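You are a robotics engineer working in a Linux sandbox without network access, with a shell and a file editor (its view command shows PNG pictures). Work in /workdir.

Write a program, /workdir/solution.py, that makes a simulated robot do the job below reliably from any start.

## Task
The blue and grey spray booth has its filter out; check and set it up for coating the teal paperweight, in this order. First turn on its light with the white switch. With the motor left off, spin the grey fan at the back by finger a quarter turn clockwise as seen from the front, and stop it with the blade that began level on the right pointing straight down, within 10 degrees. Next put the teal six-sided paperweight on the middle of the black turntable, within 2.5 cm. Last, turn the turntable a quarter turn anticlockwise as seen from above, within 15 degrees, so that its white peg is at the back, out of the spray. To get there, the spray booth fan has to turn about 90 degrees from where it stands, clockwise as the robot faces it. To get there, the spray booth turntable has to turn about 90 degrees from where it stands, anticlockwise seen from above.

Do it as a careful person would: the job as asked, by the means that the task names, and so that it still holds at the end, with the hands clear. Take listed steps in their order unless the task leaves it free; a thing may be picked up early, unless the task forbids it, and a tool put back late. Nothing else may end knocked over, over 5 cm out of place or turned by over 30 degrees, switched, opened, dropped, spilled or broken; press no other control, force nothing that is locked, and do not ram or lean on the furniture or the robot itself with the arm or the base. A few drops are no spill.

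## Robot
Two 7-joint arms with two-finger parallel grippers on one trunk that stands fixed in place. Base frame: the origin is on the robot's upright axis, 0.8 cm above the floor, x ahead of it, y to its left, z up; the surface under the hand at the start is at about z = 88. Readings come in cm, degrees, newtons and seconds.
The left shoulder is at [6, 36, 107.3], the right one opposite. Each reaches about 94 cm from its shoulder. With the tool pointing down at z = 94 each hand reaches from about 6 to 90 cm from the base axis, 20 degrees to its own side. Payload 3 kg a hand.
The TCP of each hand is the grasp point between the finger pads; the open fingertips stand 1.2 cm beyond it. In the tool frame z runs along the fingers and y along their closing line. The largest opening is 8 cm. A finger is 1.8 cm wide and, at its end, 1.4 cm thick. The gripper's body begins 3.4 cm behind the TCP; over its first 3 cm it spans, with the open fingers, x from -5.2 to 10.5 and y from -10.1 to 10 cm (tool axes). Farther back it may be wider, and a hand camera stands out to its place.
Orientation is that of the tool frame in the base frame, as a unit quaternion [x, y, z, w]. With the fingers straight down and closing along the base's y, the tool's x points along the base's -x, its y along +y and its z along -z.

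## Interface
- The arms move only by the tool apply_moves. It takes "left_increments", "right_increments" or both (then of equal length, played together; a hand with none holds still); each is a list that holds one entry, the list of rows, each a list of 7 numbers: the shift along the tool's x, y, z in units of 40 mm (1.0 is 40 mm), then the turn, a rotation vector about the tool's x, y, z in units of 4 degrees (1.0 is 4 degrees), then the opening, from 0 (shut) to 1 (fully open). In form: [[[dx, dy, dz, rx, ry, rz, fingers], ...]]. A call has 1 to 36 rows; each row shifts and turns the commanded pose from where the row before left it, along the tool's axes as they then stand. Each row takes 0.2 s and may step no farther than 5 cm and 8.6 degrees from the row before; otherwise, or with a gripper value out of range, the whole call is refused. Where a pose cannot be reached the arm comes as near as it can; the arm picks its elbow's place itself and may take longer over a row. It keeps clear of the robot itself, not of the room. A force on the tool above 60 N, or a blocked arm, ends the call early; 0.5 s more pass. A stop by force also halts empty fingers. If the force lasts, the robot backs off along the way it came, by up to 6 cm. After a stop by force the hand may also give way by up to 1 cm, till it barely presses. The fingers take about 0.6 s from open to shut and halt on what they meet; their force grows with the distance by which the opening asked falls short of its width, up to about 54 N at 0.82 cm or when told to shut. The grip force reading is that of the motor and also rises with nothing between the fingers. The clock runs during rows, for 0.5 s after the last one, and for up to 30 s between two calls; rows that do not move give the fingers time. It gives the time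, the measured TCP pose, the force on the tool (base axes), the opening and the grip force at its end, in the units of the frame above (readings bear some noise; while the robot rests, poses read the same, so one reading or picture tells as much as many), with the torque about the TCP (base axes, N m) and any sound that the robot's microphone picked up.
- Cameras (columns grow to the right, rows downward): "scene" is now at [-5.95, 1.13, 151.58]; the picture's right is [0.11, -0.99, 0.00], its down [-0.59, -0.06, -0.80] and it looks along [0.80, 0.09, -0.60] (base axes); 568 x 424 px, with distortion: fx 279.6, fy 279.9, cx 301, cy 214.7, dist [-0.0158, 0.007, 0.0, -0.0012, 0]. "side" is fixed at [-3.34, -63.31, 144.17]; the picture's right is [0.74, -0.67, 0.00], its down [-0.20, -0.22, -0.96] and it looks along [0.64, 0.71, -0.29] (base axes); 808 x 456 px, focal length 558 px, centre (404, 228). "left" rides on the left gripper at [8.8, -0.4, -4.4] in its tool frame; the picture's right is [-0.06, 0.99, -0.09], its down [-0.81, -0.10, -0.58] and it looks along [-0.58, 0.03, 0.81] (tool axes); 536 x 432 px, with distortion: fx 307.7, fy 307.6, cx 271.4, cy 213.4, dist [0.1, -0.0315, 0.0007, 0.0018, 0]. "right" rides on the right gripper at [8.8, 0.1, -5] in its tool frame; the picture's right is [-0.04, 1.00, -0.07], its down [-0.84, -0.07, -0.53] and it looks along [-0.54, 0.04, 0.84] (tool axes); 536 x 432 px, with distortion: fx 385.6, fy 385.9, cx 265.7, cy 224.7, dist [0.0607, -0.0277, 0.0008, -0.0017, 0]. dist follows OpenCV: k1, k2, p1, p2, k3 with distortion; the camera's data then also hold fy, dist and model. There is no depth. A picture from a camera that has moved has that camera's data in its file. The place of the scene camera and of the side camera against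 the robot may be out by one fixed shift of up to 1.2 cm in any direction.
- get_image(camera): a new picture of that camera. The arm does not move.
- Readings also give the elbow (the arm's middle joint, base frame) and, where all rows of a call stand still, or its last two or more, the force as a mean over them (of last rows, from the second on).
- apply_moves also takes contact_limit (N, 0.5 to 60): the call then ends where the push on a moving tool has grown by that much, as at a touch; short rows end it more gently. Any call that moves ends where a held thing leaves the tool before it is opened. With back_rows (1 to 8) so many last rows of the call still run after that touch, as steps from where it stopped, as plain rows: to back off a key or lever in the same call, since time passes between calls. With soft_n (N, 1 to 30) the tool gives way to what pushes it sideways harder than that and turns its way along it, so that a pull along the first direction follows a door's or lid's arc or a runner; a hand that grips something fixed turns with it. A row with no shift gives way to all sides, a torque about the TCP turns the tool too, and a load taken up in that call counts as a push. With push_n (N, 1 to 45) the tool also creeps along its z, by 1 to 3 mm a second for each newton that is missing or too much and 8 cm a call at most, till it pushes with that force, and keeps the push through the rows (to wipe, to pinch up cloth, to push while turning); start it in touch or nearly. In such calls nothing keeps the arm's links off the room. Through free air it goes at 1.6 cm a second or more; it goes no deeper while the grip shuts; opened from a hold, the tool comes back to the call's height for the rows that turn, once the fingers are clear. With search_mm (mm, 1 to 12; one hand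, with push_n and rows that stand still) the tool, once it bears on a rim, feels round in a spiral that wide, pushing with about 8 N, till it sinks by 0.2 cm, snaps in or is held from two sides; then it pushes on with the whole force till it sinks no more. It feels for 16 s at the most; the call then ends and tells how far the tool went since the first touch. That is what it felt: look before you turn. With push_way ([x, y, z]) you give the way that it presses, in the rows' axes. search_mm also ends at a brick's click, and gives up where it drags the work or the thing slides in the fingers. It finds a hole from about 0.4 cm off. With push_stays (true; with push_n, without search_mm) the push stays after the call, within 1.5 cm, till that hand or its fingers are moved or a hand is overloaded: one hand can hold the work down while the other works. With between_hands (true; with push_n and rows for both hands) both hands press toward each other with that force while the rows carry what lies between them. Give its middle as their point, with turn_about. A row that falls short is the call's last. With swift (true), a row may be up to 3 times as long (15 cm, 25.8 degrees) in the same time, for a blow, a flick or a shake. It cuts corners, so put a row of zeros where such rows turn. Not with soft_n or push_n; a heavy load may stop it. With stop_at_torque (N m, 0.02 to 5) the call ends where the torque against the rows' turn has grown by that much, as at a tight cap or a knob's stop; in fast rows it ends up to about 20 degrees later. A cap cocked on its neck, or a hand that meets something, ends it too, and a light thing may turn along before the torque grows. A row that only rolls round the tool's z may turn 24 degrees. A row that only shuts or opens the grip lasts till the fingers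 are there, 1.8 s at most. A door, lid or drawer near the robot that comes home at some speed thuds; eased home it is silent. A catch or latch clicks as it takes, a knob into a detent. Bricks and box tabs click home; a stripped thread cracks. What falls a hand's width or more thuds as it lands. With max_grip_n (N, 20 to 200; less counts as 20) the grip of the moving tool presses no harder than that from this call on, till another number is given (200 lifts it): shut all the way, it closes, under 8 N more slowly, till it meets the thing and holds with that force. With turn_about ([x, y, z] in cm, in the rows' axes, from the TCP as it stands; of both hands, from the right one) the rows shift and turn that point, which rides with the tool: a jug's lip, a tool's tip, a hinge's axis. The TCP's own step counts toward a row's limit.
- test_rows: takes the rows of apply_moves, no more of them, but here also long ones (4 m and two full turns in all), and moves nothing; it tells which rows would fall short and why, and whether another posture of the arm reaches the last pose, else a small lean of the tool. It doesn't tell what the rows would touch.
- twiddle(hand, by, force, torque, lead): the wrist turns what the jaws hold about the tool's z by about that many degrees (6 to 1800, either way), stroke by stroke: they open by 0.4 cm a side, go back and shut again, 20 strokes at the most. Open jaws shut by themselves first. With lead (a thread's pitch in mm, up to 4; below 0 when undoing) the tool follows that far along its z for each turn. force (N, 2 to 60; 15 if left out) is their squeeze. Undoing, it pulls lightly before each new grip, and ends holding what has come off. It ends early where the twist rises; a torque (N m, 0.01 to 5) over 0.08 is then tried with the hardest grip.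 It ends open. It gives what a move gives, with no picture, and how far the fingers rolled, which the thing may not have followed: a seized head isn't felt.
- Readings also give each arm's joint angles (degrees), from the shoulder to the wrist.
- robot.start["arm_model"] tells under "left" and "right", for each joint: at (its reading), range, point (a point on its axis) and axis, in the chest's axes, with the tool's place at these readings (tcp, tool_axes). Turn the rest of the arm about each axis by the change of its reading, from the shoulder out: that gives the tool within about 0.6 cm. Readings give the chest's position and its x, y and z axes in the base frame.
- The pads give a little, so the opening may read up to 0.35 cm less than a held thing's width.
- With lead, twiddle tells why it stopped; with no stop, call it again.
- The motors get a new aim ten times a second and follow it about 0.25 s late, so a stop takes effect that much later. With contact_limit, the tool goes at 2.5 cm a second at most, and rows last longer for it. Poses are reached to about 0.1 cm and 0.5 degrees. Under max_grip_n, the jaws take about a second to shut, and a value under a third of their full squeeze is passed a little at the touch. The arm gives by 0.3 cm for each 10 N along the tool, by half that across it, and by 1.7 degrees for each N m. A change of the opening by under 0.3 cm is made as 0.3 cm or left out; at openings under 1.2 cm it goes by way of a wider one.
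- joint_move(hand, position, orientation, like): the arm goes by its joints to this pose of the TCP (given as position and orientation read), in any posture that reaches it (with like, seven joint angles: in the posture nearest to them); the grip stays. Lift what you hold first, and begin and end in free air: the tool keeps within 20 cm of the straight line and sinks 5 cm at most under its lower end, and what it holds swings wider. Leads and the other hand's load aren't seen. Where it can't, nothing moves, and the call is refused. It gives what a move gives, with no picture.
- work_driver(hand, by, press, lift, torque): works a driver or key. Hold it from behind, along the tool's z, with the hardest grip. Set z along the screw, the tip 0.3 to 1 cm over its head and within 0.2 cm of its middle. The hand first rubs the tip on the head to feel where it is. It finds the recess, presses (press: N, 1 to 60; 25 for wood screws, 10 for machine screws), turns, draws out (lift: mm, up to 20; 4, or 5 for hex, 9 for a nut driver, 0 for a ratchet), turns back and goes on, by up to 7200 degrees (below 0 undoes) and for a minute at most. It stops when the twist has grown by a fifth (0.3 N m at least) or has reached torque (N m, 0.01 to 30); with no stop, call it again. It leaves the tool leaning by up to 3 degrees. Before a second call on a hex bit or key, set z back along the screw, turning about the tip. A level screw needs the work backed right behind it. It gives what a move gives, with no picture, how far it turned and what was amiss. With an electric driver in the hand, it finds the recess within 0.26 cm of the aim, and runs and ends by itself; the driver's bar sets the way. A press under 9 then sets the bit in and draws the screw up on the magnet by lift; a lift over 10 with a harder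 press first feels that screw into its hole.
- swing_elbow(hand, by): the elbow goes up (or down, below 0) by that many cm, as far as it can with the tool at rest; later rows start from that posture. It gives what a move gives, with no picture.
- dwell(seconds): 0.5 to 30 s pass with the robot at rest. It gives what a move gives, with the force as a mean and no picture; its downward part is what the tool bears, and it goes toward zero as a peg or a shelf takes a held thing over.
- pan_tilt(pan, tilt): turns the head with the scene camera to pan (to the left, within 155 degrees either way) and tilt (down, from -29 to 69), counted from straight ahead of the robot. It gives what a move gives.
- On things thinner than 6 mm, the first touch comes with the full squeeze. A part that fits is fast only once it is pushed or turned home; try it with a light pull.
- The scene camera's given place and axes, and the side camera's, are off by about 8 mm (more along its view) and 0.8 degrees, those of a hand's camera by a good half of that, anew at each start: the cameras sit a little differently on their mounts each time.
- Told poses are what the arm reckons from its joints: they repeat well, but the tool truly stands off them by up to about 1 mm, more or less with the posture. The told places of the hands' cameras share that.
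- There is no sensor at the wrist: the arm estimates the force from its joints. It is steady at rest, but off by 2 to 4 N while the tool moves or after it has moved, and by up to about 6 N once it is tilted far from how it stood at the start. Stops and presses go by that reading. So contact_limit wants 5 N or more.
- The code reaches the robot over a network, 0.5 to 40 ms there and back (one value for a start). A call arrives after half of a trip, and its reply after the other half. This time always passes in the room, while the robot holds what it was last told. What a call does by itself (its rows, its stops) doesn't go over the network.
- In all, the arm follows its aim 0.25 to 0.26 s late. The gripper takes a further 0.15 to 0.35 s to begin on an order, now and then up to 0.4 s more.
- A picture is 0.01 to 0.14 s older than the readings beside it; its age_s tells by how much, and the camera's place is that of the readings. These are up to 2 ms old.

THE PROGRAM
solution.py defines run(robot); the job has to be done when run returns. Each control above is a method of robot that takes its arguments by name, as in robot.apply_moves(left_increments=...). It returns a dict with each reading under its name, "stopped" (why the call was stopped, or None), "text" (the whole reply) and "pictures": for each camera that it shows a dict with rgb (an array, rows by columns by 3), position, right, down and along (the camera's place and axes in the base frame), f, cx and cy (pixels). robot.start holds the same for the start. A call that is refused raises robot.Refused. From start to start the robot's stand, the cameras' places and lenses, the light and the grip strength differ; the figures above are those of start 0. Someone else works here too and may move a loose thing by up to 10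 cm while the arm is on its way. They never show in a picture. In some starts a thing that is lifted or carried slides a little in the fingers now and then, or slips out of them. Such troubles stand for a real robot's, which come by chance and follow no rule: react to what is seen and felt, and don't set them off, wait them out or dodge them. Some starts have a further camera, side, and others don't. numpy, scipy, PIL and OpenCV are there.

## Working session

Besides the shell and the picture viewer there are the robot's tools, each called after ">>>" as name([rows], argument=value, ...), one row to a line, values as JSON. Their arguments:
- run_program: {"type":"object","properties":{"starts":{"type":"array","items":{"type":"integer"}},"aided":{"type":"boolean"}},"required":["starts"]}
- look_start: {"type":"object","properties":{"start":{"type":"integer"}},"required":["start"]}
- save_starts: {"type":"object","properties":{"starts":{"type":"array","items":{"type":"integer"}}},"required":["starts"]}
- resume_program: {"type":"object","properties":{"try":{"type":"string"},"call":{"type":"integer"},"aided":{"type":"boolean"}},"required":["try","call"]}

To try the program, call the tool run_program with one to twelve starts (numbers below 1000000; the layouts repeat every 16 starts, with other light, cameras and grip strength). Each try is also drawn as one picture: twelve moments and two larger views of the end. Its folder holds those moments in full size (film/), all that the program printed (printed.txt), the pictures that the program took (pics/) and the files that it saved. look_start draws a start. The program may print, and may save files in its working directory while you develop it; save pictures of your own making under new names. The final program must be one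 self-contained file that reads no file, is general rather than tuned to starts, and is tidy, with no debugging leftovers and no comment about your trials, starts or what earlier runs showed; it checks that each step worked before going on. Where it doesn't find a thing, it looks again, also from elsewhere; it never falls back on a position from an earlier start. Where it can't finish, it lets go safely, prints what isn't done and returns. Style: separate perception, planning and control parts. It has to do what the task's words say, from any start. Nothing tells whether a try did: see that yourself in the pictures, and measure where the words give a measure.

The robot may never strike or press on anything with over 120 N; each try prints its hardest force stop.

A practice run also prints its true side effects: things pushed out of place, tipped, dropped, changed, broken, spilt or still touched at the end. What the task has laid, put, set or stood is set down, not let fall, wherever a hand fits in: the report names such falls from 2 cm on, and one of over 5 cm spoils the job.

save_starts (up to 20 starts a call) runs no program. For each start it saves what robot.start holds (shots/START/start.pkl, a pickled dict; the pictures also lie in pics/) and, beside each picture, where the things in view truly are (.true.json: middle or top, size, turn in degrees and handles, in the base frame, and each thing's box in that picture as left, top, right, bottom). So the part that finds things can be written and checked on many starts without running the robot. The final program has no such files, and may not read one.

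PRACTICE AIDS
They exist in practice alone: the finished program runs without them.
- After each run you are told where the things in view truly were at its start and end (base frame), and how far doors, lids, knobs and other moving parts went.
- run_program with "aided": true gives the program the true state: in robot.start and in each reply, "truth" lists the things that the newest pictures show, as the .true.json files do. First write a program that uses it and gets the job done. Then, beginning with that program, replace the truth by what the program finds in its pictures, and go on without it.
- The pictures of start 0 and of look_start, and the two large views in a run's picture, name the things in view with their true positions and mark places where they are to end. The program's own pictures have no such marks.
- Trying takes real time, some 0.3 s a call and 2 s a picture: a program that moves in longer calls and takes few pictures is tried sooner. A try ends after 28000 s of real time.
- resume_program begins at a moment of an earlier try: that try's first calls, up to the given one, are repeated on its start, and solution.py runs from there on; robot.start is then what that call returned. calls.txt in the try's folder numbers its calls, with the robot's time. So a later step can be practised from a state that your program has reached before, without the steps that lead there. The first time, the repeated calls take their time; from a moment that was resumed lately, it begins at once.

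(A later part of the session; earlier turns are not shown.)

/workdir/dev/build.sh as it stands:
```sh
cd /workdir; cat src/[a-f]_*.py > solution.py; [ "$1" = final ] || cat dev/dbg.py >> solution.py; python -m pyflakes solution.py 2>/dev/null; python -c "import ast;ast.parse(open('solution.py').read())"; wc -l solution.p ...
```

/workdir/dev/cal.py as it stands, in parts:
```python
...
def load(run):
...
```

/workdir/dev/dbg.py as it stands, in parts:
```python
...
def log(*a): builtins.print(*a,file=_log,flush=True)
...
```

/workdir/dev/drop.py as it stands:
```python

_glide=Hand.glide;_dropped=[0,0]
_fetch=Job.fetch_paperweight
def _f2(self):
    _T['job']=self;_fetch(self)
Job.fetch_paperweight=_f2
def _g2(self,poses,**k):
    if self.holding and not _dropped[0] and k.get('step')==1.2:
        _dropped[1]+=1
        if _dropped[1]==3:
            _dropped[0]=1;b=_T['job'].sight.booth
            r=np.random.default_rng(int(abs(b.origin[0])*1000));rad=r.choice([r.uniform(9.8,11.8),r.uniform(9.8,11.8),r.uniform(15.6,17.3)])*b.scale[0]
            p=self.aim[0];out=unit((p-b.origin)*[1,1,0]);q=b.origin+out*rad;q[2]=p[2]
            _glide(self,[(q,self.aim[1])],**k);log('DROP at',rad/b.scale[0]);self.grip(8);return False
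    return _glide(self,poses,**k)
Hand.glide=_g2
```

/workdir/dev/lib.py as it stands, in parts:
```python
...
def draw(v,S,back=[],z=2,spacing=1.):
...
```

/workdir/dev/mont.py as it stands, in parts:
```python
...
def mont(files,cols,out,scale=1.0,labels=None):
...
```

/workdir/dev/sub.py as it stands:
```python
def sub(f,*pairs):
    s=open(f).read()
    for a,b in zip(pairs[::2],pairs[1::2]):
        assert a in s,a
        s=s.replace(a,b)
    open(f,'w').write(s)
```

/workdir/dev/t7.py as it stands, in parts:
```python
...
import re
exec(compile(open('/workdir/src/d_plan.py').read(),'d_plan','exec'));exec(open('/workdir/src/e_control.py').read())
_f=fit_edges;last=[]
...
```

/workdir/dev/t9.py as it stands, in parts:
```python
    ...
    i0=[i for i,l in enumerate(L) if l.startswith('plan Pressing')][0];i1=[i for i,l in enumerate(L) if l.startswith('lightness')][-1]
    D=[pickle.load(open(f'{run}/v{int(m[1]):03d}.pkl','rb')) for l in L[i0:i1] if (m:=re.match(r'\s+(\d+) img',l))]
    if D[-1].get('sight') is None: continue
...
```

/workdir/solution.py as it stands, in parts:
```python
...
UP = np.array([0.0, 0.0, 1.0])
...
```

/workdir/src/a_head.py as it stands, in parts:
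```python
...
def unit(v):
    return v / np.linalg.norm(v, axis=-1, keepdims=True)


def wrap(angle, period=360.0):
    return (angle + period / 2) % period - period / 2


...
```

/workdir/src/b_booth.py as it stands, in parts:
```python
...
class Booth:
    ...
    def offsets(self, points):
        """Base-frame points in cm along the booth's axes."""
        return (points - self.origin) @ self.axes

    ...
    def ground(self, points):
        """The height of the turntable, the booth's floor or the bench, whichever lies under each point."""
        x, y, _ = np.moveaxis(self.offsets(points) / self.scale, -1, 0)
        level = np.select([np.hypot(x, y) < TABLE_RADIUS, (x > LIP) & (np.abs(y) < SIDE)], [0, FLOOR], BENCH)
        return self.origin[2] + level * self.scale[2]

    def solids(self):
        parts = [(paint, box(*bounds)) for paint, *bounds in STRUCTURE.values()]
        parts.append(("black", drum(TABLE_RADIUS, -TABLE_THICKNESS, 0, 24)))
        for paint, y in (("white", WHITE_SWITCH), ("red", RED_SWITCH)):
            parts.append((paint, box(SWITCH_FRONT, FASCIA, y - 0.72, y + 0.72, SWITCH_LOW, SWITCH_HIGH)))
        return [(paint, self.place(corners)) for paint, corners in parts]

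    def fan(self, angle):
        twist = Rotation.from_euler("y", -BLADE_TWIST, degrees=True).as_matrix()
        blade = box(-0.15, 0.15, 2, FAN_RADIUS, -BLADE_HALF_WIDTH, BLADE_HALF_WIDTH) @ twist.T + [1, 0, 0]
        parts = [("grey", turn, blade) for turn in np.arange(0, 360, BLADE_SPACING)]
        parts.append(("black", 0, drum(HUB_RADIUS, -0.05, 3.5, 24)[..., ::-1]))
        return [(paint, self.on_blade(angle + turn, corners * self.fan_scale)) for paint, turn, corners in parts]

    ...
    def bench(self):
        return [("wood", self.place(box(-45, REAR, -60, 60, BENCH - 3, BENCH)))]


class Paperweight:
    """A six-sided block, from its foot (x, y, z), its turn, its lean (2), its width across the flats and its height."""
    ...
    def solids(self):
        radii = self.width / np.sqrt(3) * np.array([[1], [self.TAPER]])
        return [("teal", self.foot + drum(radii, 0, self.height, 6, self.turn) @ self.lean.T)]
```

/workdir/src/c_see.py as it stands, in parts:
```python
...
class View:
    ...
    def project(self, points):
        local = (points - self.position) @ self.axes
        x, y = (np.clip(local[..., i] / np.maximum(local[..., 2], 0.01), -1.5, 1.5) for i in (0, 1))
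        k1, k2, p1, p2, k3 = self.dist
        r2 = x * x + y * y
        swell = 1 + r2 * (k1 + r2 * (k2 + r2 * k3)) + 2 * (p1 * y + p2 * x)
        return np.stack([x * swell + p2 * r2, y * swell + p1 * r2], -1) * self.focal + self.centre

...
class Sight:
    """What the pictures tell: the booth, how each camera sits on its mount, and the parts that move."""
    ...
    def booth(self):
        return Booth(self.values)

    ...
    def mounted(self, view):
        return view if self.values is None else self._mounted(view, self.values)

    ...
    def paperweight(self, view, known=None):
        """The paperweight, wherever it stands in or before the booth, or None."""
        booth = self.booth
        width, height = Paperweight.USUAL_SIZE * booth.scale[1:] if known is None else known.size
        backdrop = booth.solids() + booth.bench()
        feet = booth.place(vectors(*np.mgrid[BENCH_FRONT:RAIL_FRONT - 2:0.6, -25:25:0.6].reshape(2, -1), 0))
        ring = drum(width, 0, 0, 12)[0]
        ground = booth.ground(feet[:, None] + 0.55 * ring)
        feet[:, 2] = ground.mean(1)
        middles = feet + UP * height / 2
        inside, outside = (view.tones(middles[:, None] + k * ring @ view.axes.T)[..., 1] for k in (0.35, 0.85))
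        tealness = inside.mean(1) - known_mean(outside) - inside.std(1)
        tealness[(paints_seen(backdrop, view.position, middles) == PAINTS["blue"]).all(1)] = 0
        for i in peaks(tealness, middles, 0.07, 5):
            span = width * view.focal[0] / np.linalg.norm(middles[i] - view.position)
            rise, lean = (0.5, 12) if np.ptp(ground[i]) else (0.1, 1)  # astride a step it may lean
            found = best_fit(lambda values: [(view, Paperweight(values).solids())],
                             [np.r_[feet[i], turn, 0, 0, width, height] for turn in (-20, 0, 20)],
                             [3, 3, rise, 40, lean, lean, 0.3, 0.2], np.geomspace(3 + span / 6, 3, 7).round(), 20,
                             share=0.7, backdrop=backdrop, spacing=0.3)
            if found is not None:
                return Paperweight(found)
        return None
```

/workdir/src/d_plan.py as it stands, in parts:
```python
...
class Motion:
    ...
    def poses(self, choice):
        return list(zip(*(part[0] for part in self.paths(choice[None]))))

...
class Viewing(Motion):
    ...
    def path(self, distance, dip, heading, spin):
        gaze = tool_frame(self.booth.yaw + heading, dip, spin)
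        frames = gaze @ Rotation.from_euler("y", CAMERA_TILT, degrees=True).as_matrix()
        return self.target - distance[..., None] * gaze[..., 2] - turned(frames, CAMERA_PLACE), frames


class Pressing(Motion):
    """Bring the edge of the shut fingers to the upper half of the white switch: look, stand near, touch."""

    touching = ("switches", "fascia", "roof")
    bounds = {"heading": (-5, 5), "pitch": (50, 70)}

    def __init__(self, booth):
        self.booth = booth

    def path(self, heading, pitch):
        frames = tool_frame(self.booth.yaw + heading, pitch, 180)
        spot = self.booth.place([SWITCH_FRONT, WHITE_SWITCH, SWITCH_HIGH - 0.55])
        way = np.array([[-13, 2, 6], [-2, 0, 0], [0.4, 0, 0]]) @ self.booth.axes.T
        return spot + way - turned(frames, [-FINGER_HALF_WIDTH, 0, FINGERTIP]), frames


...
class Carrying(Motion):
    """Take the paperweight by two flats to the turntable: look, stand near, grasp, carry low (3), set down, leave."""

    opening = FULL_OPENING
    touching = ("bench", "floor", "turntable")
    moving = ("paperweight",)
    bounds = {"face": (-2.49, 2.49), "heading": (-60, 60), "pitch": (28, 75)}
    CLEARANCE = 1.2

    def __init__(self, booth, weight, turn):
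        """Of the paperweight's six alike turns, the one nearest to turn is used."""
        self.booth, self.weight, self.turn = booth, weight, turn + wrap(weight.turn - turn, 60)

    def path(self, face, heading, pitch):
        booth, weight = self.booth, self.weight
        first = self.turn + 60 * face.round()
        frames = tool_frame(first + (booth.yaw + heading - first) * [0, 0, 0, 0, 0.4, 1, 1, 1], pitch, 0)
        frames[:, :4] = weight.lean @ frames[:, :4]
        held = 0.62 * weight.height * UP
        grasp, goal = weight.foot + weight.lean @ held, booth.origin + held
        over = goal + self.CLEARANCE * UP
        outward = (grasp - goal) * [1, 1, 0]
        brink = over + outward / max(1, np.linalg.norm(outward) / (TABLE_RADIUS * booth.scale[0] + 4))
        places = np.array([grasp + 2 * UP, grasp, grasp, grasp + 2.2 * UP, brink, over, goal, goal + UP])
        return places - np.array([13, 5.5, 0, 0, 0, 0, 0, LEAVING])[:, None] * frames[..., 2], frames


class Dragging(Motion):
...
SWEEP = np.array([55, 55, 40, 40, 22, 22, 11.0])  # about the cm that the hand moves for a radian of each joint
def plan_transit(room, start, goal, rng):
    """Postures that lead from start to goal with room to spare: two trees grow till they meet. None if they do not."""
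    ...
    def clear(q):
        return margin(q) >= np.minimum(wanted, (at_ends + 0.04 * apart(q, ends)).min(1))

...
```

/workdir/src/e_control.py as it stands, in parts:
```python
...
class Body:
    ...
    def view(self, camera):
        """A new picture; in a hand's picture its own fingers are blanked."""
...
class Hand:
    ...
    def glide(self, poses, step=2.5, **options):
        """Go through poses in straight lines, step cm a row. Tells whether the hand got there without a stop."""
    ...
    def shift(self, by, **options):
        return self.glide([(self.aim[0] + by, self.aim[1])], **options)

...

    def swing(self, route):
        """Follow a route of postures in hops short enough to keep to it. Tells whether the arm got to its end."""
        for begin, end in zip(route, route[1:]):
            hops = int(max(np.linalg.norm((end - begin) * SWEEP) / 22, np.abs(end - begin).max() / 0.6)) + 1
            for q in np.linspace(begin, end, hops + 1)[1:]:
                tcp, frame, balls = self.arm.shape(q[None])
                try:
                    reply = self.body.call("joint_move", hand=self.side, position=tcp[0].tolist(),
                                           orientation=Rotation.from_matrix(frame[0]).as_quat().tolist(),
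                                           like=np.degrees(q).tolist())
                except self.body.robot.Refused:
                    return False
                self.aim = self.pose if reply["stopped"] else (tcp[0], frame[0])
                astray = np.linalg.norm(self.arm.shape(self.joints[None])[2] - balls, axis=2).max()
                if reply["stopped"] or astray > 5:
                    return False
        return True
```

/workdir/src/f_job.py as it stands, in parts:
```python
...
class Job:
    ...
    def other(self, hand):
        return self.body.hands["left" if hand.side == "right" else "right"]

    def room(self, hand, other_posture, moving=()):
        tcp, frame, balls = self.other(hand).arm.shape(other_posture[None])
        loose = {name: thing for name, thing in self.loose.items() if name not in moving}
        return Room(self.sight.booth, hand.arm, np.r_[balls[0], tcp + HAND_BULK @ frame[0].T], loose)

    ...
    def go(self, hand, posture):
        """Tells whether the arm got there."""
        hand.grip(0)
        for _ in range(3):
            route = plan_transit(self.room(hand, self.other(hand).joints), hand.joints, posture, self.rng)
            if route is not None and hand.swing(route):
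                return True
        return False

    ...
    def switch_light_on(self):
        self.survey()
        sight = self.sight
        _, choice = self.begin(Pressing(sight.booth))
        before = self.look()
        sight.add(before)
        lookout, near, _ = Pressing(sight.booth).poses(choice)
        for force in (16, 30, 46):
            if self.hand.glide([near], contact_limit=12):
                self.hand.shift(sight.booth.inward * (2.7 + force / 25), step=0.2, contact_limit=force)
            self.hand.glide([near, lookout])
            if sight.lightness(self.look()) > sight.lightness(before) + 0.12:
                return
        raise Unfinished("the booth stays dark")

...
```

View /workdir/dev/m1.png

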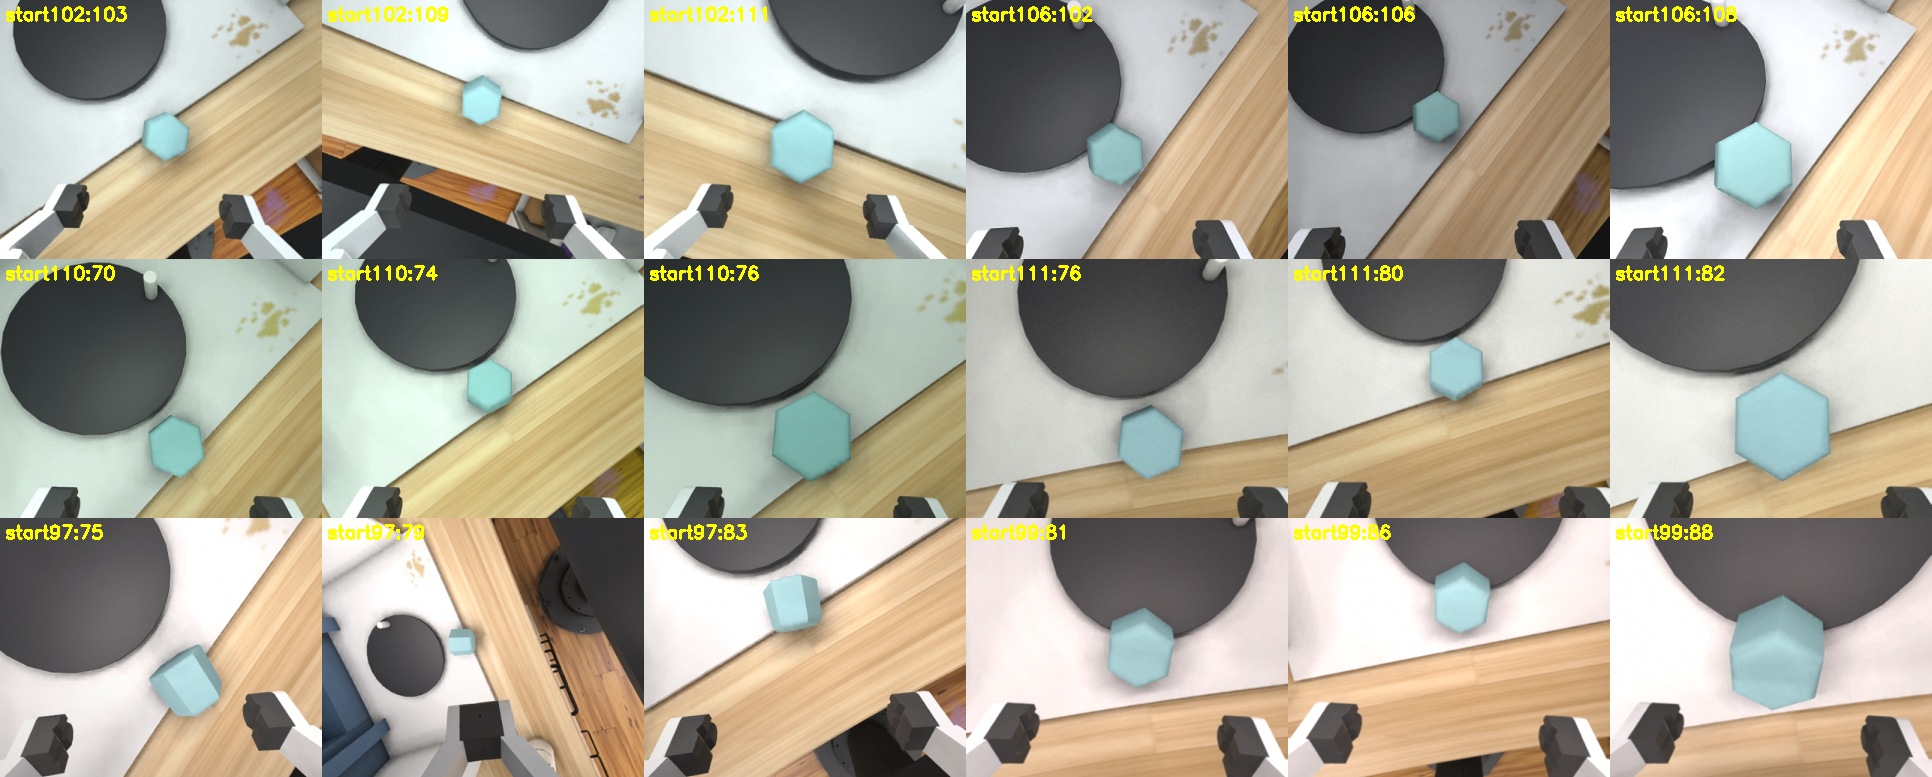

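```bash
cd /workdir && sed -n '/plan Viewing right/,/fan_angle/p' runs/014_start102/log.txt | head -60 | sed 's/stopped in row \([0-9]*\).*row.s li/STOP \1/' | cut -c1-250; grep -h -A1 -B1 "click" runs/014_*/log.txt | grep " mv " | sed 's/stopped in row \([0-9]*\).*row.s li/STOP \1/' | cut -c1-200
```

```text
plan Viewing right margin 2.82 [ 33.91  29.15  36.02 128.88] [ -14.  -32.   22.  154. -143.  -13.   78.] by  (0.3s)
    14 jm left [-28.  25.  97. 122. -47.  84.  51.] dev 1.1cm t 22.1  
    15 jm left [-16.   9.  80. 118. -31.  87.  42.] dev 1.3cm t 23.3  
    16 jm left [-12.   1.  71. 115. -21.  91.  36.] dev 0.3cm t 24.3  
    17 jm left [-15.  -9.  63. 108. -21.  88.  20.] dev 0.1cm t 25.5  
    18 jm left [-15. -20.  51. 101. -21.  83.   4.] dev 0.2cm t 26.8  
    19 jm left [-18. -27.  26.  95. -10. 102.   2.] dev 0.1cm t 29.0  
    20 jm left [-19. -35.  -0.  90.   0. 120.   0.] dev 0.3cm t 30.4  
go True (15.2s)
    21 jm right [-17. -36.   3. 103. -27.  93.  16.] dev 0.2cm t 31.9  
    22 joint_move REFUSED it found no way there; nothing moved [-14. -37.   6. 116. -55.  66.  32.]
    23 jm right [-13. -34.  12. 109. -44.  69.  28.] dev 0.2cm t 33.3  
    24 jm right [ -9. -33.  20. 115. -62.  44.  40.] dev 0.3cm t 34.6  
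    25 jm right [ -4. -32.  28. 121. -79.  20.  52.] dev 0.1cm t 35.9  
    26 jm right [  -3.  -31.   31.  130. -109.    3.   68.] dev 0.4cm t 37.3  
    27 jm right [  -6.  -32.   36.  141. -134.  -15.   79.] dev 1.6cm t 38.7  
    28 jm right [ -16.  -33.   22.  155. -137.  -14.   70.] dev 1.6cm t 40.0  
go True (10.9s)
    29 img right
add True tt [ 53.56 -14.54  77.88] sw [ 48.92 -31.94 108.98] fan [ 74.72 -11.98  92.73] [6.912, 0.951, 0.953, 0.869, -0.146] L [ 0.31 -0.31 -0.63] R [ 0.34  0.2  -0.3 ] (0.9s)
plan Pressing right margin 2.00 [-0.05 69.85] [ 33. -70. -16. 160. -23.  71.  22.] by  (1.1s)
    30 jm right [   0.  -42.   26.  157. -112.   -4.   57.] dev 0.5cm t 42.7  
    31 jm right [  6. -48.  16. 156. -90.  15.  49.] dev 0.3cm t 43.9  
    32 jm right [ 11. -54.   6. 156. -67.  34.  39.] dev 0.6cm t 45.2  
    33 jm right [ 16. -60.  -4. 156. -42.  52.  28.] dev 1.0cm t 46.5  
    34 jm right [ 31. -70. -15. 160. -21.  70.  21.] dev 1.2cm t 47.7  
go True (9.2s)
    35 img right
add True tt [ 53.55 -14.56  77.89] sw [ 48.89 -31.94 108.95] fan [ 74.69 -12.03  92.73] [6.838, 0.95, 0.952, 0.868, -0.1] L [ 0.31 -0.32 -0.59] R [ 0.37  0.22 -0.3 ] (0.6s)
    36 mv right [45.1, -32.41, 110.37] [ 33. -45. -27. 156. -27.  47.  19.] F [-1.1, 0.8, -1.3] op 0.0 t 54.0  
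    37 mv right [46.98, -32.17, 110.39] [ 34. -40. -28. 153. -26.  46.  18.] F [-1.5, -0.2, 0.5] op 0.0 t 57.2 STOP 14 
    38 mv right [33.96, -31.68, 116.31] [ 30. -70. -14. 161. -21.  69.  20.] F [-0.8, -0.2, -2.2] op 0.0 t 59.1  
    39 img right
lightness -0.06221199 (0.0s)
lightness -0.060410976 (0.0s)
    40 mv right [45.18, -32.4, 110.35] [ 32. -44. -26. 156. -26.  47.  18.] F [-2.5, -0.5, -0.1] op 0.0 t 64.8  
    41 mv right [46.99, -32.21, 110.37] [ 34. -40. -28. 153. -26.  46.  18.] F [-6.4, -0.9, -0.5] op 0.0 t 68.4 STOP 15 
    42 mv right [34.04, -31.68, 116.18] [ 30. -70. -14. 161. -21.  69.  20.] F [-2.1, 1.0, -2.0] op 0.0 t 70.4  
    43 img right
lightness -0.06643391 (0.0s)
lightness -0.060410976 (0.0s)
    44 mv right [45.23, -32.3, 110.35] [ 32. -44. -26. 156. -26.  46.  18.] F [-0.7, -0.7, -0.4] op 0.0 t 76.0  
    45 mv right [47.26, -32.13, 110.64] [ 34. -40. -28. 153. -26.  46.  18.] F [-6.2, -1.0, 2.8] op 0.0 t 79.7 STOP 15 click
    46 mv right [34.06, -31.72, 115.92] [ 31. -70. -15. 161. -21.  69.  20.] F [-1.3, 0.4, -1.4] op 0.0 t 81.6  
    47 img right
lightness 0.40970755 (0.0s)
lightness -0.060410976 (0.0s)
    48 img right
fan_angle (np.float64(-0.05493722910281567), None) (0.1s)
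    44 mv right [45.23, -32.3, 110.35] [ 32. -44. -26. 156. -26.  46.  18.] F [-0.7, -0.7, -0.4] op 0.0 t 76.0  
    45 mv right [47.26, -32.13, 110.64] [ 34. -40. -28. 153. -26.  46.  18.] F [-6.2, -1.0, 2.8] op 0.0 t 79.7 STOP 15 click
    46 mv right [34.06, -31.72, 115.92] [ 31. -70. -15. 161. -21.  69.  20.] F [-1.3, 0.4, -1.4] op 0.0 t 81.6  
    32 mv right [44.99, -23.88, 110.94] [ 24. -39.  -5. 157. -15.  38.  24.] F [-1.3, 0.3, 1.9] op 0.0 t 49.9  
    33 mv right [47.23, -23.55, 111.23] [ 24. -34.  -6. 154. -15.  37.  23.] F [-4.3, -0.4, 3.1] op 0.0 t 53.5 STOP 15 click
    34 mv right [33.86, -23.09, 116.67] [ 27. -64.   2. 161. -10.  60.  27.] F [1.0, -0.9, -0.5] op 0.0 t 55.4  
    25 mv right [62.76, -32.47, 124.35] [ 10. -13.  -5. 115.  -4.  54.   6.] F [-0.4, 0.4, 1.6] op 0.0 t 39.8  
    26 mv right [65.03, -32.29, 124.51] [ 10.  -8.  -5. 110.  -3.  54.   5.] F [-5.1, -0.7, -0.3] op 0.0 t 43.3 STOP 15 click
    27 mv right [51.63, -31.1, 130.14] [ 10. -32.  -2. 124.  -5.  63.   9.] F [2.0, 0.0, -1.2] op 0.0 t 45.2  
    29 mv right [46.04, -14.31, 119.3] [ 24. -32.   6. 140. -12.  49.  34.] F [-2.3, -1.2, -0.8] op 0.0 t 46.9  
    30 mv right [48.26, -14.13, 119.59] [ 24. -29.   6. 137. -12.  48.  33.] F [-6.4, -2.0, -0.3] op 0.0 t 50.4 STOP 15 click
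    31 mv right [35.01, -12.98, 125.15] [ 28. -48.  12. 140.  -7.  65.  38.] F [-0.5, -2.7, -0.9] op 0.0 t 52.3  
    28 mv right [43.96, -24.6, 115.57] [ 20. -43.   1. 152. -14.  48.  34.] F [-1.5, 1.0, 2.9] op 0.0 t 45.8  
    29 mv right [46.3, -24.71, 115.81] [ 19. -38.   0. 149. -15.  47.  33.] F [-3.9, 0.9, 2.3] op 0.0 t 49.5 STOP 16 click
    30 mv right [33.26, -21.68, 121.46] [ 24. -61.   9. 152.  -8.  68.  38.] F [1.7, 0.1, 2.0] op 0.0 t 51.5  
    24 mv right [56.51, -29.88, 120.88] [ 14. -24.  -6. 132.  -9.  46.  12.] F [-0.6, 1.5, 1.7] op 0.0 t 42.7  
    25 mv right [58.69, -29.72, 120.9] [ 15. -20.  -6. 128.  -8.  46.  12.] F [-4.4, 1.1, 0.5] op 0.0 t 46.1 STOP 15 click
    26 mv right [45.34, -28.47, 126.66] [ 15. -44.  -1. 138.  -7.  59.  15.] F [-0.1, 0.8, 2.2] op 0.0 t 48.0  
```

```bash
cd /workdir && python - <<'E'
import sys;sys.path.insert(0,'dev')
from sub import sub
sub('src/d_plan.py','''    """Bring the edge of the shut fingers to the upper half of the white switch: look, stand near, touch."""
''','''    """Bring the edge of the shut fingers to the upper half of the white switch: look, stand near, touch.

    The last stretch slants upward, as the rocker's face moves when it tips, so that the fingers do not rub on it.
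    """
''','way = np.array([[-13, 2, 6], [-2, 0, 0], [0.4, 0, 0]])','way = np.array([[-13, 2, 6], [-2, 0, -1], [0.4, 0, 0.2]])')
sub('src/f_job.py','''        lookout, near, _ = Pressing(sight.booth).poses(choice)
        for force in (16, 30, 46):
            if self.hand.glide([near], contact_limit=12):
                self.hand.shift(sight.booth.inward * (2.7 + force / 25), step=0.2, contact_limit=force)''','''        lookout, near, touching = Pressing(sight.booth).poses(choice)
        for force in (12, 24, 38, 52):
            if self.hand.glide([near], contact_limit=12):
                self.hand.shift(unit(touching[0] - near[0]) * (2.9 + force / 30), step=0.2, contact_limit=force)''',
'''        for _ in range(3):
            route = plan_transit(self.room(hand, self.other(hand).joints), hand.joints, posture, self.rng)
            if route is not None and hand.swing(route):''','''        for hop in (22, 15, 10, 6):
            route = plan_transit(self.room(hand, self.other(hand).joints), hand.joints, posture, self.rng)
            if route is not None and hand.swing(route, hop):''')
sub('src/e_control.py','''    def swing(self, route):
        """Follow a route of postures in hops short enough to keep to it. Tells whether the arm got to its end."""''','''    def swing(self, route, hop):
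        """Follow a route of postures in hops of so many cm. Tells whether the arm kept to it till its end."""''',
'hops = int(max(np.linalg.norm((end - begin) * SWEEP) / 22, np.abs(end - begin).max() / 0.6)) + 1','hops = int(max(np.linalg.norm((end - begin) * SWEEP), 37 * np.abs(end - begin).max()) / hop) + 1')
sub('src/c_see.py','''            rise, lean = (0.5, 12) if np.ptp(ground[i]) else (0.1, 1)  # astride a step it may lean
''','''            rise, lean = (0.4, 8) if np.ptp(ground[i]) else (0.1, 1)  # astride a step it may lean downhill
            slope = np.degrees(np.linalg.lstsq(0.55 * ring[:, :2], ground[i], rcond=None)[0])
''','[np.r_[feet[i], turn, 0, 0, width, height] for turn in (-20, 0, 20)],','[np.r_[feet[i], turn, -slope[0], slope[1], width, height] for turn in (-20, 0, 20)],')
sub('src/b_booth.py','''degrees=True).as_matrix()

    def stands_like(self, other):
        return np.linalg.norm(self.foot - other.foot) < 2 and''','''degrees=True).as_matrix()
        self.middle = self.foot + self.lean[:, 2] * self.height / 2

    def stands_like(self, other):
        return np.linalg.norm(self.middle - other.middle) < 2 and''')
E
cat > dev/t12.py <<'E'
from t7 import *
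ims=[];lab=[]
for run in sys.argv[1:]:
    t=open(run+'/log.txt').read();sz=re.findall(r'size \[(\S+) +([\d.]+)',t[:t.index('DROP')])[-1];t=t[t.index('DROP'):];print(run,t[:14])
    known=Paperweight(np.r_[np.zeros(6),float(sz[0]),float(sz[1])])
    for n in re.findall(r'(\d+) img',t)[:3]:
        d=pickle.load(open(f'{run}/v{int(n):03d}.pkl','rb'));S=Sight();S.values=d['sight'];v=S.mounted(view(d));last.clear();w=S.paperweight(v,known)
        print('  ',n,w and (S.booth.offsets(w.middle),round(wrap(w.turn,60)),w.size,w.lean[:2,2]),*last)
        if w:
            im=draw(v,w.solids(),S.booth.solids()+S.booth.bench());c=(v.project(w.middle)*2).astype(int);im=np.pad(im,((200,200),(200,200),(0,0)));ims.append(np.ascontiguousarray(im[c[1]:c[1]+400,c[0]:c[0]+400]));lab.append(run[-3:]+':'+n)
mont(ims,6,'/workdir/dev/m1.png',.7,lab)
E
cd dev; OMP_NUM_THREADS=1 python t12.py ../runs/014_*
```

```text
../runs/014_start102 DROP at 16.549
   103 (array([-16.36,   0.38,  -0.21]), 25, array([4.93, 3.65]), array([-0.21,  0.  ])) 60/64 60/64 59/63
   109 (array([-16.51,   0.3 ,  -0.19]), 24, array([4.94, 3.66]), array([-0.18,  0.  ])) 62/63 62/63 62/63
   111 (array([-16.63,   0.4 ,  -0.09]), 26, array([4.97, 3.67]), array([-0.05, -0.03])) 51/52 51/54 50/53
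../runs/014_start106 DROP at 11.435
   102 (array([-11.38,   0.83,   0.6 ]), 16, array([5.06, 3.59]), array([-0.05,  0.  ])) 22/56 18/50 38/51
   106 (array([-11.3 ,   0.86,   0.67]), 21, array([4.99, 3.56]), array([-0.19, -0.02])) 57/63 67/81 65/75
   108 (array([-11.51,   0.8 ,   0.71]), 18, array([4.89, 3.58]), array([-0.05,  0.05])) 46/78 73/80 70/78
../runs/014_start110 DROP at 10.742
   70 (array([-12.68,   1.7 ,   0.32]), 26, array([4.89, 4.04]), array([-0.01,  0.  ])) 57/64 39/62 66/71
   74 (array([-12.66,   1.68,   0.31]), 26, array([4.92, 4.02]), array([-0.03,  0.01])) 64/73 47/67 38/74
   76 (array([-12.49,   1.69,   0.32]), 26, array([4.88, 4.03]), array([-0.15,  0.  ])) 81/84 57/83 81/83
../runs/014_start111 DROP at 10.040
   76 (array([-13.47,  -0.07,   0.27]), -14, array([5.32, 3.95]), array([-0.08, -0.02])) 56/56 56/56 56/56
   80 (array([-13.56,  -0.07,   0.46]), -13, array([5.42, 3.96]), array([-0.07, -0.02])) 71/82 79/91 72/84
   82 (array([-13.42,  -0.11,   0.32]), -14, array([5.36, 3.96]), array([-0.12,  0.06])) 88/88 88/88 67/87
../runs/014_start97 DROP at 9.8025
   75 (array([-14.42,   2.22,   0.11]), 26, array([4.94, 3.82]), array([-0.26, -0.1 ])) 42/68 44/69 48/68
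   79 (array([-14.14,   1.81,   0.3 ]), -27, array([5.27, 3.78]), array([-0.13, -0.09])) 63/81 52/85 60/81
   83 (array([-14.06,   1.82,   0.47]), -26, array([5.31, 3.81]), array([-0.05, -0.07])) 63/88 55/78 65/88
../runs/014_start99 DROP at 9.8726
   81 (array([-10.08,   2.81,   0.99]), -14, array([5.32, 3.94]), array([-0.42,  0.06])) 68/84 44/84 35/68
   86 None 37/89 34/81 46/66 24/70 23/69 23/70
   88 (array([-10.21,   2.9 ,   1.1 ]), -14, array([5.31, 3.97]), array([-0.39,  0.05])) 79/85 62/77 32/80
```

View /workdir/dev/m1.png

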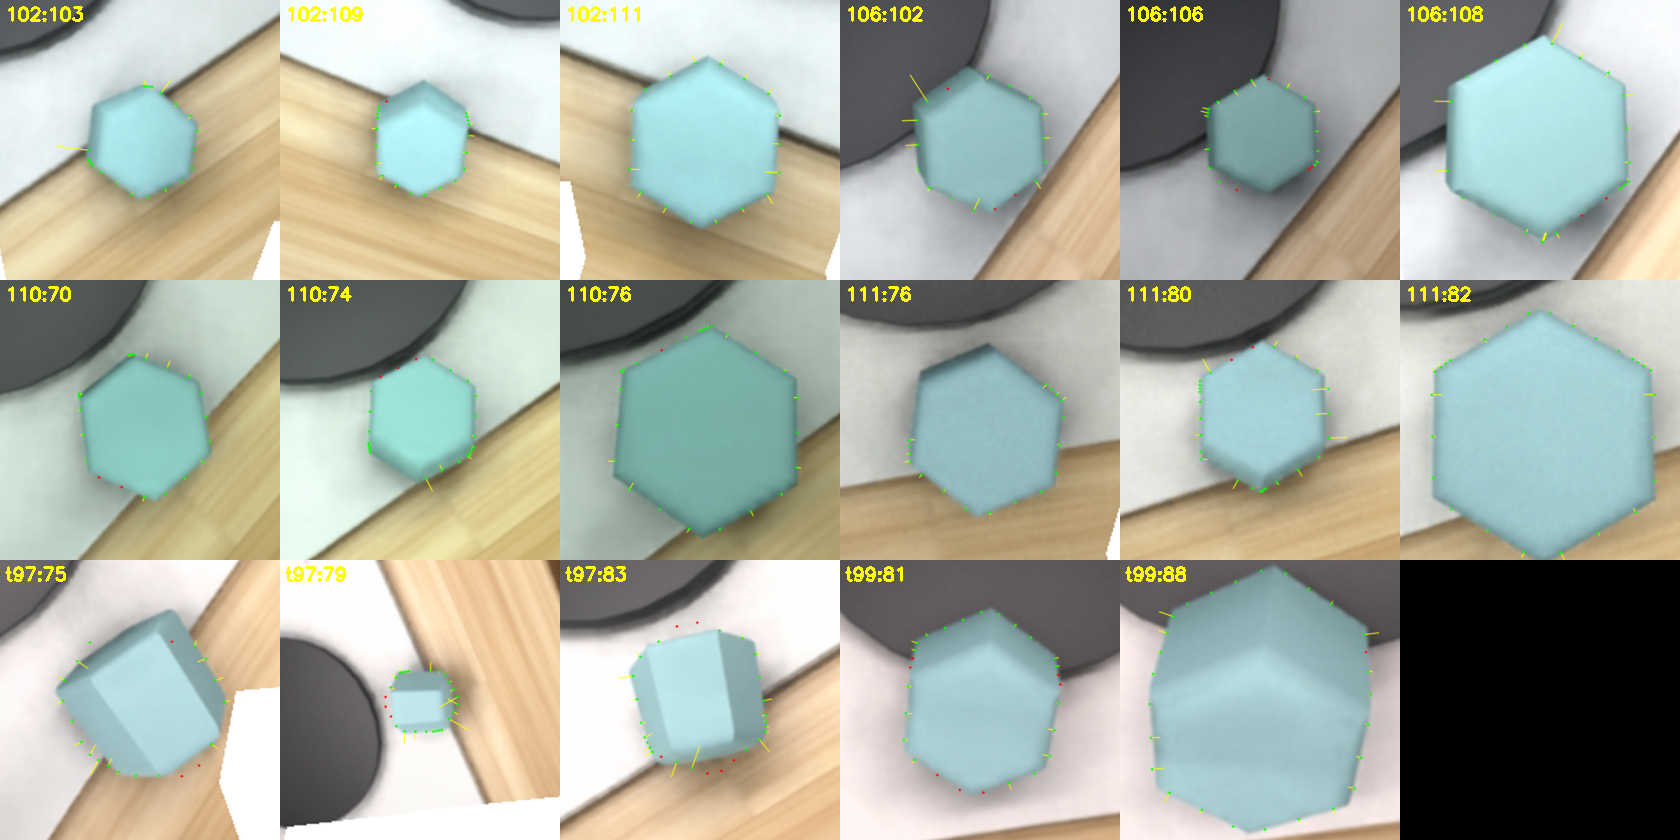

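```bash
cd /workdir && python - <<'E'
import sys;sys.path.insert(0,'dev')
from sub import sub
sub('src/d_plan.py','CLEARANCE = 1.2','LIFT, CLEARANCE = 1.8, 0.8','grasp + 2.2 * UP','grasp + self.LIFT * UP')
sub('dev/drop.py','[r.uniform(9.8,11.8),r.uniform(9.8,11.8),r.uniform(15.6,17.3)]','[r.uniform(9.7,10.1),r.uniform(9.7,10.1),r.uniform(10,12)]')
E
sh dev/build.sh; cat dev/drop.py >> solution.py; awk 'length>120{print FILENAME":"FNR}' src/*.py
```

```text
1327 solution.py
```

>>> run_program(starts=[97,102,23,27,120,124])

```text
start 97: the program ran to its end; ended at 213 s after 118 calls; force stops 0; side effects: none; picture: runs/015_start97/film.png
truly, at the start (base frame, cm): spray booth light switch middle [47.8, -25.1, 114.3], turned to -0.0 degrees (shut 0.0, open 24.0); spray booth fan middle [77.3, -10.7, 97.6], turned to 0.0 degrees (shut 0.0, open 360.0); dull resin paperweight middle [33.9, -6.2, 82.1], turned 85.0 degrees; top of the spray booth turntable top [56.0, -8.9, 82.1], turned -95.0 degrees; spray booth turntable middle [56.0, -9.0, 81.7], turned to 0.0 degrees (shut 0.0, open 360.0); spray booth fan switch middle [48.2, -20.4, 114.3], turned to -0.0 degrees (shut 0.0, open 24.0); can of clear sealer button middle [53.8, 17.2, 96.3], slid to -0.0 (shut 0.0, open 0.3); can of gold spray paint button middle [39.3, 21.7, 96.3], slid to -0.0 (shut 0.0, open 0.3)
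truly, at the end (base frame, cm): spray booth light switch middle [47.8, -25.1, 114.5], turned to 24.0 degrees (shut 0.0, open 24.0); spray booth fan middle [77.3, -10.7, 97.6], turned to 88.4 degrees (shut 0.0, open 360.0); dull resin paperweight middle [55.9, -9.2, 84.3], turned -158.0 degrees; top of the spray booth turntable top [56.0, -8.9, 82.1], turned -6.0 degrees; spray booth turntable middle [56.1, -8.9, 81.7], turned to 88.8 degrees (shut 0.0, open 360.0); spray booth fan switch middle [48.2, -20.4, 114.3], turned to -0.0 degrees (shut 0.0, open 24.0)
truly, parts that move: spray booth light switch turns from 0 (shut) to 24 (open) degrees: -0 at the start, -0 to 24 on the way, 24 at the end; spray booth fan turns from 0 (shut) to 360 (open) degrees: 0 at the start, 0 to 88.4 on the way, 88.4 at the end; spray booth turntable turns from 0 (shut) to 360 (open) degrees: 0 at the start, -2.2 to 88.8 on the way, 88.8 at the end; spray booth fan switch turns from 0 (shut) to 24 (open) degrees: -0 at the start, -0 to -0 on the way, -0 at the end; can of clear sealer button slides from 0 (shut) to 3 (open) mm: -0 at the start, -0 to -0 on the way, -0 at the end; can of gold spray paint button slides from 0 (shut) to 3 (open) mm: -0 at the start, -0 to -0 on the way, -0 at the end; machine counter acrylics drawer slides from 0 (shut) to 372 (open) mm: 0 at the start, 0 to 0 on the way, 0 at the end; mug press clamp slides from 0 (shut) to 19 (open) mm: -0 at the start, -0 to -0 on the way, -0 at the end

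start 102: the program ran to its end; ended at 301 s after 171 calls; force stops 0; side effects: none; picture: runs/015_start102/film.png
truly, at the start (base frame, cm): spray booth light switch middle [48.7, -31.9, 108.9], turned to -0.0 degrees (shut 0.0, open 24.0); spray booth fan middle [74.5, -12.0, 92.8], turned to -0.0 degrees (shut 0.0, open 360.0); dull resin paperweight middle [31.3, -16.4, 78.0], turned 97.0 degrees; top of the spray booth turntable top [53.4, -14.6, 78.0], turned -83.0 degrees; spray booth turntable middle [53.4, -14.7, 77.6], turned to 0.0 degrees (shut 0.0, open 360.0); spray booth fan switch middle [48.1, -27.4, 108.9], turned to -0.0 degrees (shut 0.0, open 24.0); can of gold spray paint button middle [29.7, 10.9, 91.6], slid to -0.0 (shut 0.0, open 0.3)
truly, at the end (base frame, cm): spray booth light switch middle [48.7, -31.9, 109.0], turned to 23.9 degrees (shut 0.0, open 24.0); spray booth fan middle [74.5, -12.0, 92.8], turned to 90.4 degrees (shut 0.0, open 360.0); dull resin paperweight middle [53.4, -14.4, 80.1], turned -140.0 degrees; top of the spray booth turntable top [53.4, -14.6, 78.0], turned 7.0 degrees; spray booth turntable middle [53.5, -14.6, 77.6], turned to 89.7 degrees (shut 0.0, open 360.0); travel tumbler middle [69.1, 49.0, 140.7], turned -6.0 degrees; travel tumbler middle [67.0, 60.1, 140.7], turned -8.0 degrees; travel tumbler middle [67.0, 68.9, 140.7], turned -168.0 degrees
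truly, parts that move: spray booth light switch turns from 0 (shut) to 24 (open) degrees: -0 at the start, -0 to 23.9 on the way, 23.9 at the end; spray booth fan turns from 0 (shut) to 360 (open) degrees: -0 at the start, -0 to 90.4 on the way, 90.4 at the end; spray booth turntable turns from 0 (shut) to 360 (open) degrees: 0 at the start, -2.6 to 89.8 on the way, 89.7 at the end; spray booth fan switch turns from 0 (shut) to 24 (open) degrees: -0 at the start, -0 to -0 on the way, -0 at the end; can of gold spray paint button slides from 0 (shut) to 3 (open) mm: -0 at the start, -0 to -0 on the way, -0 at the end; can of clear sealer button slides from 0 (shut) to 3 (open) mm: -0 at the start, -0 to -0 on the way, -0 at the end; machine counter acrylics drawer slides from 0 (shut) to 370 (open) mm: 0 at the start, 0 to 0 on the way, 0 at the end; mug press clamp slides from 0 (shut) to 19 (open) mm: -0 at the start, -0 to -0 on the way, -0 at the end

start 23: the program ran to its end; ended at 277 s after 164 calls; force stops 0; side effects: casting tipped; picture: runs/015_start23/film.png
truly, at the start (base frame, cm): spray booth light switch middle [56.3, -15.7, 120.2], turned to -0.0 degrees (shut 0.0, open 24.0); spray booth fan middle [85.5, 5.6, 102.7], turned to -0.0 degrees (shut 0.0, open 360.0); dull resin paperweight middle [37.4, 2.1, 86.3], turned 95.0 degrees; top of the spray booth turntable top [62.0, 3.4, 86.5], turned -85.0 degrees; spray booth turntable middle [62.0, 3.3, 86.1], turned to 0.0 degrees (shut 0.0, open 360.0); spray booth fan switch middle [55.8, -10.6, 120.2], turned to -0.0 degrees (shut 0.0, open 24.0)
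truly, at the end (base frame, cm): spray booth light switch middle [56.3, -15.7, 120.3], turned to 24.0 degrees (shut 0.0, open 24.0); spray booth fan middle [85.5, 5.6, 102.7], turned to 90.3 degrees (shut 0.0, open 360.0); dull resin paperweight middle [47.0, 3.4, 87.5], turned 81.0 degrees; top of the spray booth turntable top [62.0, 3.4, 86.5], turned -84.0 degrees; spray booth turntable middle [62.0, 3.3, 86.1], turned to 0.4 degrees (shut 0.0, open 360.0)
truly, parts that move: spray booth light switch turns from 0 (shut) to 24 (open) degrees: -0 at the start, -0 to 24 on the way, 24 at the end; spray booth fan turns from 0 (shut) to 360 (open) degrees: -0 at the start, -0 to 90.3 on the way, 90.3 at the end; spray booth turntable turns from 0 (shut) to 360 (open) degrees: 0 at the start, 0 to 0.4 on the way, 0.4 at the end; spray booth fan switch turns from 0 (shut) to 24 (open) degrees: -0 at the start, -0 to -0 on the way, -0 at the end; can of gold spray paint button slides from 0 (shut) to 3 (open) mm: -0 at the start, -0 to -0 on the way, -0 at the end; can of clear sealer button slides from 0 (shut) to 3 (open) mm: -0 at the start, -0 to -0 on the way, -0 at the end; machine counter acrylics drawer slides from 0 (shut) to 410 (open) mm: 0 at the start, 0 to 0 on the way, 0 at the end
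Not done: placing the paperweight, turning the turntable (the paperweight does not stay on the middle of the turntable).

start 27: the program ran to its end; ended at 225 s after 119 calls; force stops 0; side effects: none; picture: runs/015_start27/film.png
truly, at the start (base frame, cm): spray booth light switch middle [62.6, -14.6, 119.0], turned to -0.0 degrees (shut 0.0, open 24.0); spray booth fan middle [90.9, 4.9, 101.4], turned to 0.0 degrees (shut 0.0, open 360.0); dull resin paperweight middle [45.1, 2.8, 85.0], turned 94.0 degrees; top of the spray booth turntable top [68.5, 3.4, 85.2], turned -86.0 degrees; spray booth turntable middle [68.5, 3.3, 84.7], turned to 0.0 degrees (shut 0.0, open 360.0); spray booth fan switch middle [62.2, -9.8, 119.0], turned to -0.0 degrees (shut 0.0, open 24.0); can of gold spray paint button middle [46.8, 33.0, 100.1], slid to -0.0 (shut 0.0, open 0.3)
truly, at the end (base frame, cm): spray booth light switch middle [62.6, -14.6, 119.1], turned to 24.0 degrees (shut 0.0, open 24.0); spray booth fan middle [90.9, 4.9, 101.4], turned to 89.8 degrees (shut 0.0, open 360.0); dull resin paperweight middle [68.6, 3.4, 87.3], turned 103.0 degrees; top of the spray booth turntable top [68.5, 3.4, 85.2], turned 5.0 degrees; spray booth turntable middle [68.6, 3.4, 84.7], turned to 91.5 degrees (shut 0.0, open 360.0)
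truly, parts that move: spray booth light switch turns from 0 (shut) to 24 (open) degrees: -0 at the start, -0 to 24 on the way, 24 at the end; spray booth fan turns from 0 (shut) to 360 (open) degrees: 0 at the start, 0 to 89.8 on the way, 89.8 at the end; spray booth turntable turns from 0 (shut) to 360 (open) degrees: 0 at the start, -1.8 to 91.8 on the way, 91.5 at the end; spray booth fan switch turns from 0 (shut) to 24 (open) degrees: -0 at the start, -0 to -0 on the way, -0 at the end; can of gold spray paint button slides from 0 (shut) to 3 (open) mm: -0 at the start, -0 to -0 on the way, -0 at the end; can of clear sealer button slides from 0 (shut) to 3 (open) mm: -0 at the start, -0 to -0 on the way, -0 at the end; machine counter acrylics drawer slides from 0 (shut) to 390 (open) mm: 0 at the start, 0 to 0 on the way, 0 at the end; machine counter clay drawer slides from 0 (shut) to 390 (open) mm: 0 at the start, 0 to 0 on the way, 0 at the end

start 120: the program ran to its end; ended at 225 s after 152 calls; force stops 0; side effects: casting tipped; picture: runs/015_start120/film.png
truly, at the start (base frame, cm): spray booth light switch middle [56.5, -27.2, 137.1], turned to -0.0 degrees (shut 0.0, open 24.0); spray booth fan middle [87.2, -6.6, 117.0], turned to -0.0 degrees (shut 0.0, open 360.0); dull resin paperweight middle [38.0, -8.4, 98.5], turned 93.0 degrees; top of the spray booth turntable top [63.1, -8.0, 98.6], turned -87.0 degrees; spray booth turntable middle [63.1, -8.1, 98.1], turned to 0.0 degrees (shut 0.0, open 360.0); spray booth fan switch middle [56.2, -22.0, 137.1], turned to -0.0 degrees (shut 0.0, open 24.0); can of gold spray paint button middle [39.1, 22.4, 115.5], slid to -0.0 (shut 0.0, open 0.3); can of clear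 sealer button middle [57.9, 22.3, 115.5], slid to -0.0 (shut 0.0, open 0.3)
truly, at the end (base frame, cm): spray booth light switch middle [56.5, -27.2, 137.2], turned to 24.0 degrees (shut 0.0, open 24.0); spray booth fan middle [87.2, -6.6, 117.0], turned to 87.6 degrees (shut 0.0, open 360.0); dull resin paperweight middle [47.2, -7.3, 99.5], turned 84.0 degrees; top of the spray booth turntable top [63.1, -8.0, 98.6], turned -86.0 degrees; spray booth turntable middle [63.1, -8.1, 98.1], turned to 0.5 degrees (shut 0.0, open 360.0); spray booth fan switch middle [56.2, -22.0, 137.1], turned to -0.0 degrees (shut 0.0, open 24.0); can of gold spray paint button middle [39.1, 22.4, 115.5], slid to -0.0 (shut 0.0, open 0.3)
truly, parts that move: spray booth light switch turns from 0 (shut) to 24 (open) degrees: -0 at the start, -0 to 24 on the way, 24 at the end; spray booth fan turns from 0 (shut) to 360 (open) degrees: -0 at the start, -0 to 87.6 on the way, 87.6 at the end; spray booth turntable turns from 0 (shut) to 360 (open) degrees: 0 at the start, 0 to 0.5 on the way, 0.5 at the end; spray booth fan switch turns from 0 (shut) to 24 (open) degrees: -0 at the start, -0 to -0 on the way, -0 at the end; can of gold spray paint button slides from 0 (shut) to 3 (open) mm: -0 at the start, -0 to -0 on the way, -0 at the end; can of clear sealer button slides from 0 (shut) to 3 (open) mm: -0 at the start, -0 to -0 on the way, -0 at the end; mug press clamp slides from 0 (shut) to 21 (open) mm: -0 at the start, -0 to -0 on the way, -0 at the end; machine counter acrylics drawer slides from 0 (shut) to 419 (open) mm: 0 at the start, 0 to 0 on the way, 0 at the end
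Not done: placing the paperweight, turning the turntable (the paperweight does not stay on the middle of the turntable).

start 124: the program ran to its end; ended at 246 s after 151 calls; force stops 0; side effects: casting tipped; picture: runs/015_start124/film.png
truly, at the start (base frame, cm): spray booth light switch middle [58.9, -26.0, 139.7], turned to -0.0 degrees (shut 0.0, open 24.0); spray booth fan middle [93.3, -10.6, 119.3], turned to 0.0 degrees (shut 0.0, open 360.0); dull resin paperweight middle [43.6, -3.9, 100.4], turned 83.0 degrees; top of the spray booth turntable top [68.9, -7.8, 100.5], turned -97.0 degrees; spray booth turntable middle [68.9, -8.0, 100.0], turned to 0.0 degrees (shut 0.0, open 360.0); spray booth fan switch middle [59.5, -20.7, 139.7], turned to -0.0 degrees (shut 0.0, open 24.0); can of gold spray paint button middle [51.8, 27.8, 117.8], slid to -0.0 (shut 0.0, open 0.3)
truly, at the end (base frame, cm): spray booth light switch middle [58.9, -26.0, 139.9], turned to 24.0 degrees (shut 0.0, open 24.0); spray booth fan middle [93.3, -10.6, 119.3], turned to 89.3 degrees (shut 0.0, open 360.0); dull resin paperweight middle [55.7, 1.1, 101.4], turned 46.0 degrees; top of the spray booth turntable top [68.9, -7.8, 100.5], turned -96.0 degrees; spray booth turntable middle [68.9, -8.0, 100.0], turned to 0.4 degrees (shut 0.0, open 360.0); spray booth fan switch middle [59.5, -20.7, 139.7], turned to -0.0 degrees (shut 0.0, open 24.0); can of gold spray paint button middle [51.8, 27.8, 117.8], slid to -0.0 (shut 0.0, open 0.3)
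truly, parts that move: spray booth light switch turns from 0 (shut) to 24 (open) degrees: -0 at the start, -0 to 24 on the way, 24 at the end; spray booth fan turns from 0 (shut) to 360 (open) degrees: 0 at the start, 0 to 89.3 on the way, 89.3 at the end; spray booth turntable turns from 0 (shut) to 360 (open) degrees: 0 at the start, 0 to 0.4 on the way, 0.4 at the end; spray booth fan switch turns from 0 (shut) to 24 (open) degrees: -0 at the start, -0 to -0 on the way, -0 at the end; can of gold spray paint button slides from 0 (shut) to 3 (open) mm: -0 at the start, -0 to -0 on the way, -0 at the end; can of clear sealer button slides from 0 (shut) to 3 (open) mm: -0 at the start, -0 to -0 on the way, -0 at the end; machine counter acrylics drawer slides from 0 (shut) to 427 (open) mm: 0 at the start, 0 to 0 on the way, 0 at the end
Not done: placing the paperweight, turning the turntable (the paperweight does not stay on the middle of the turntable).
```

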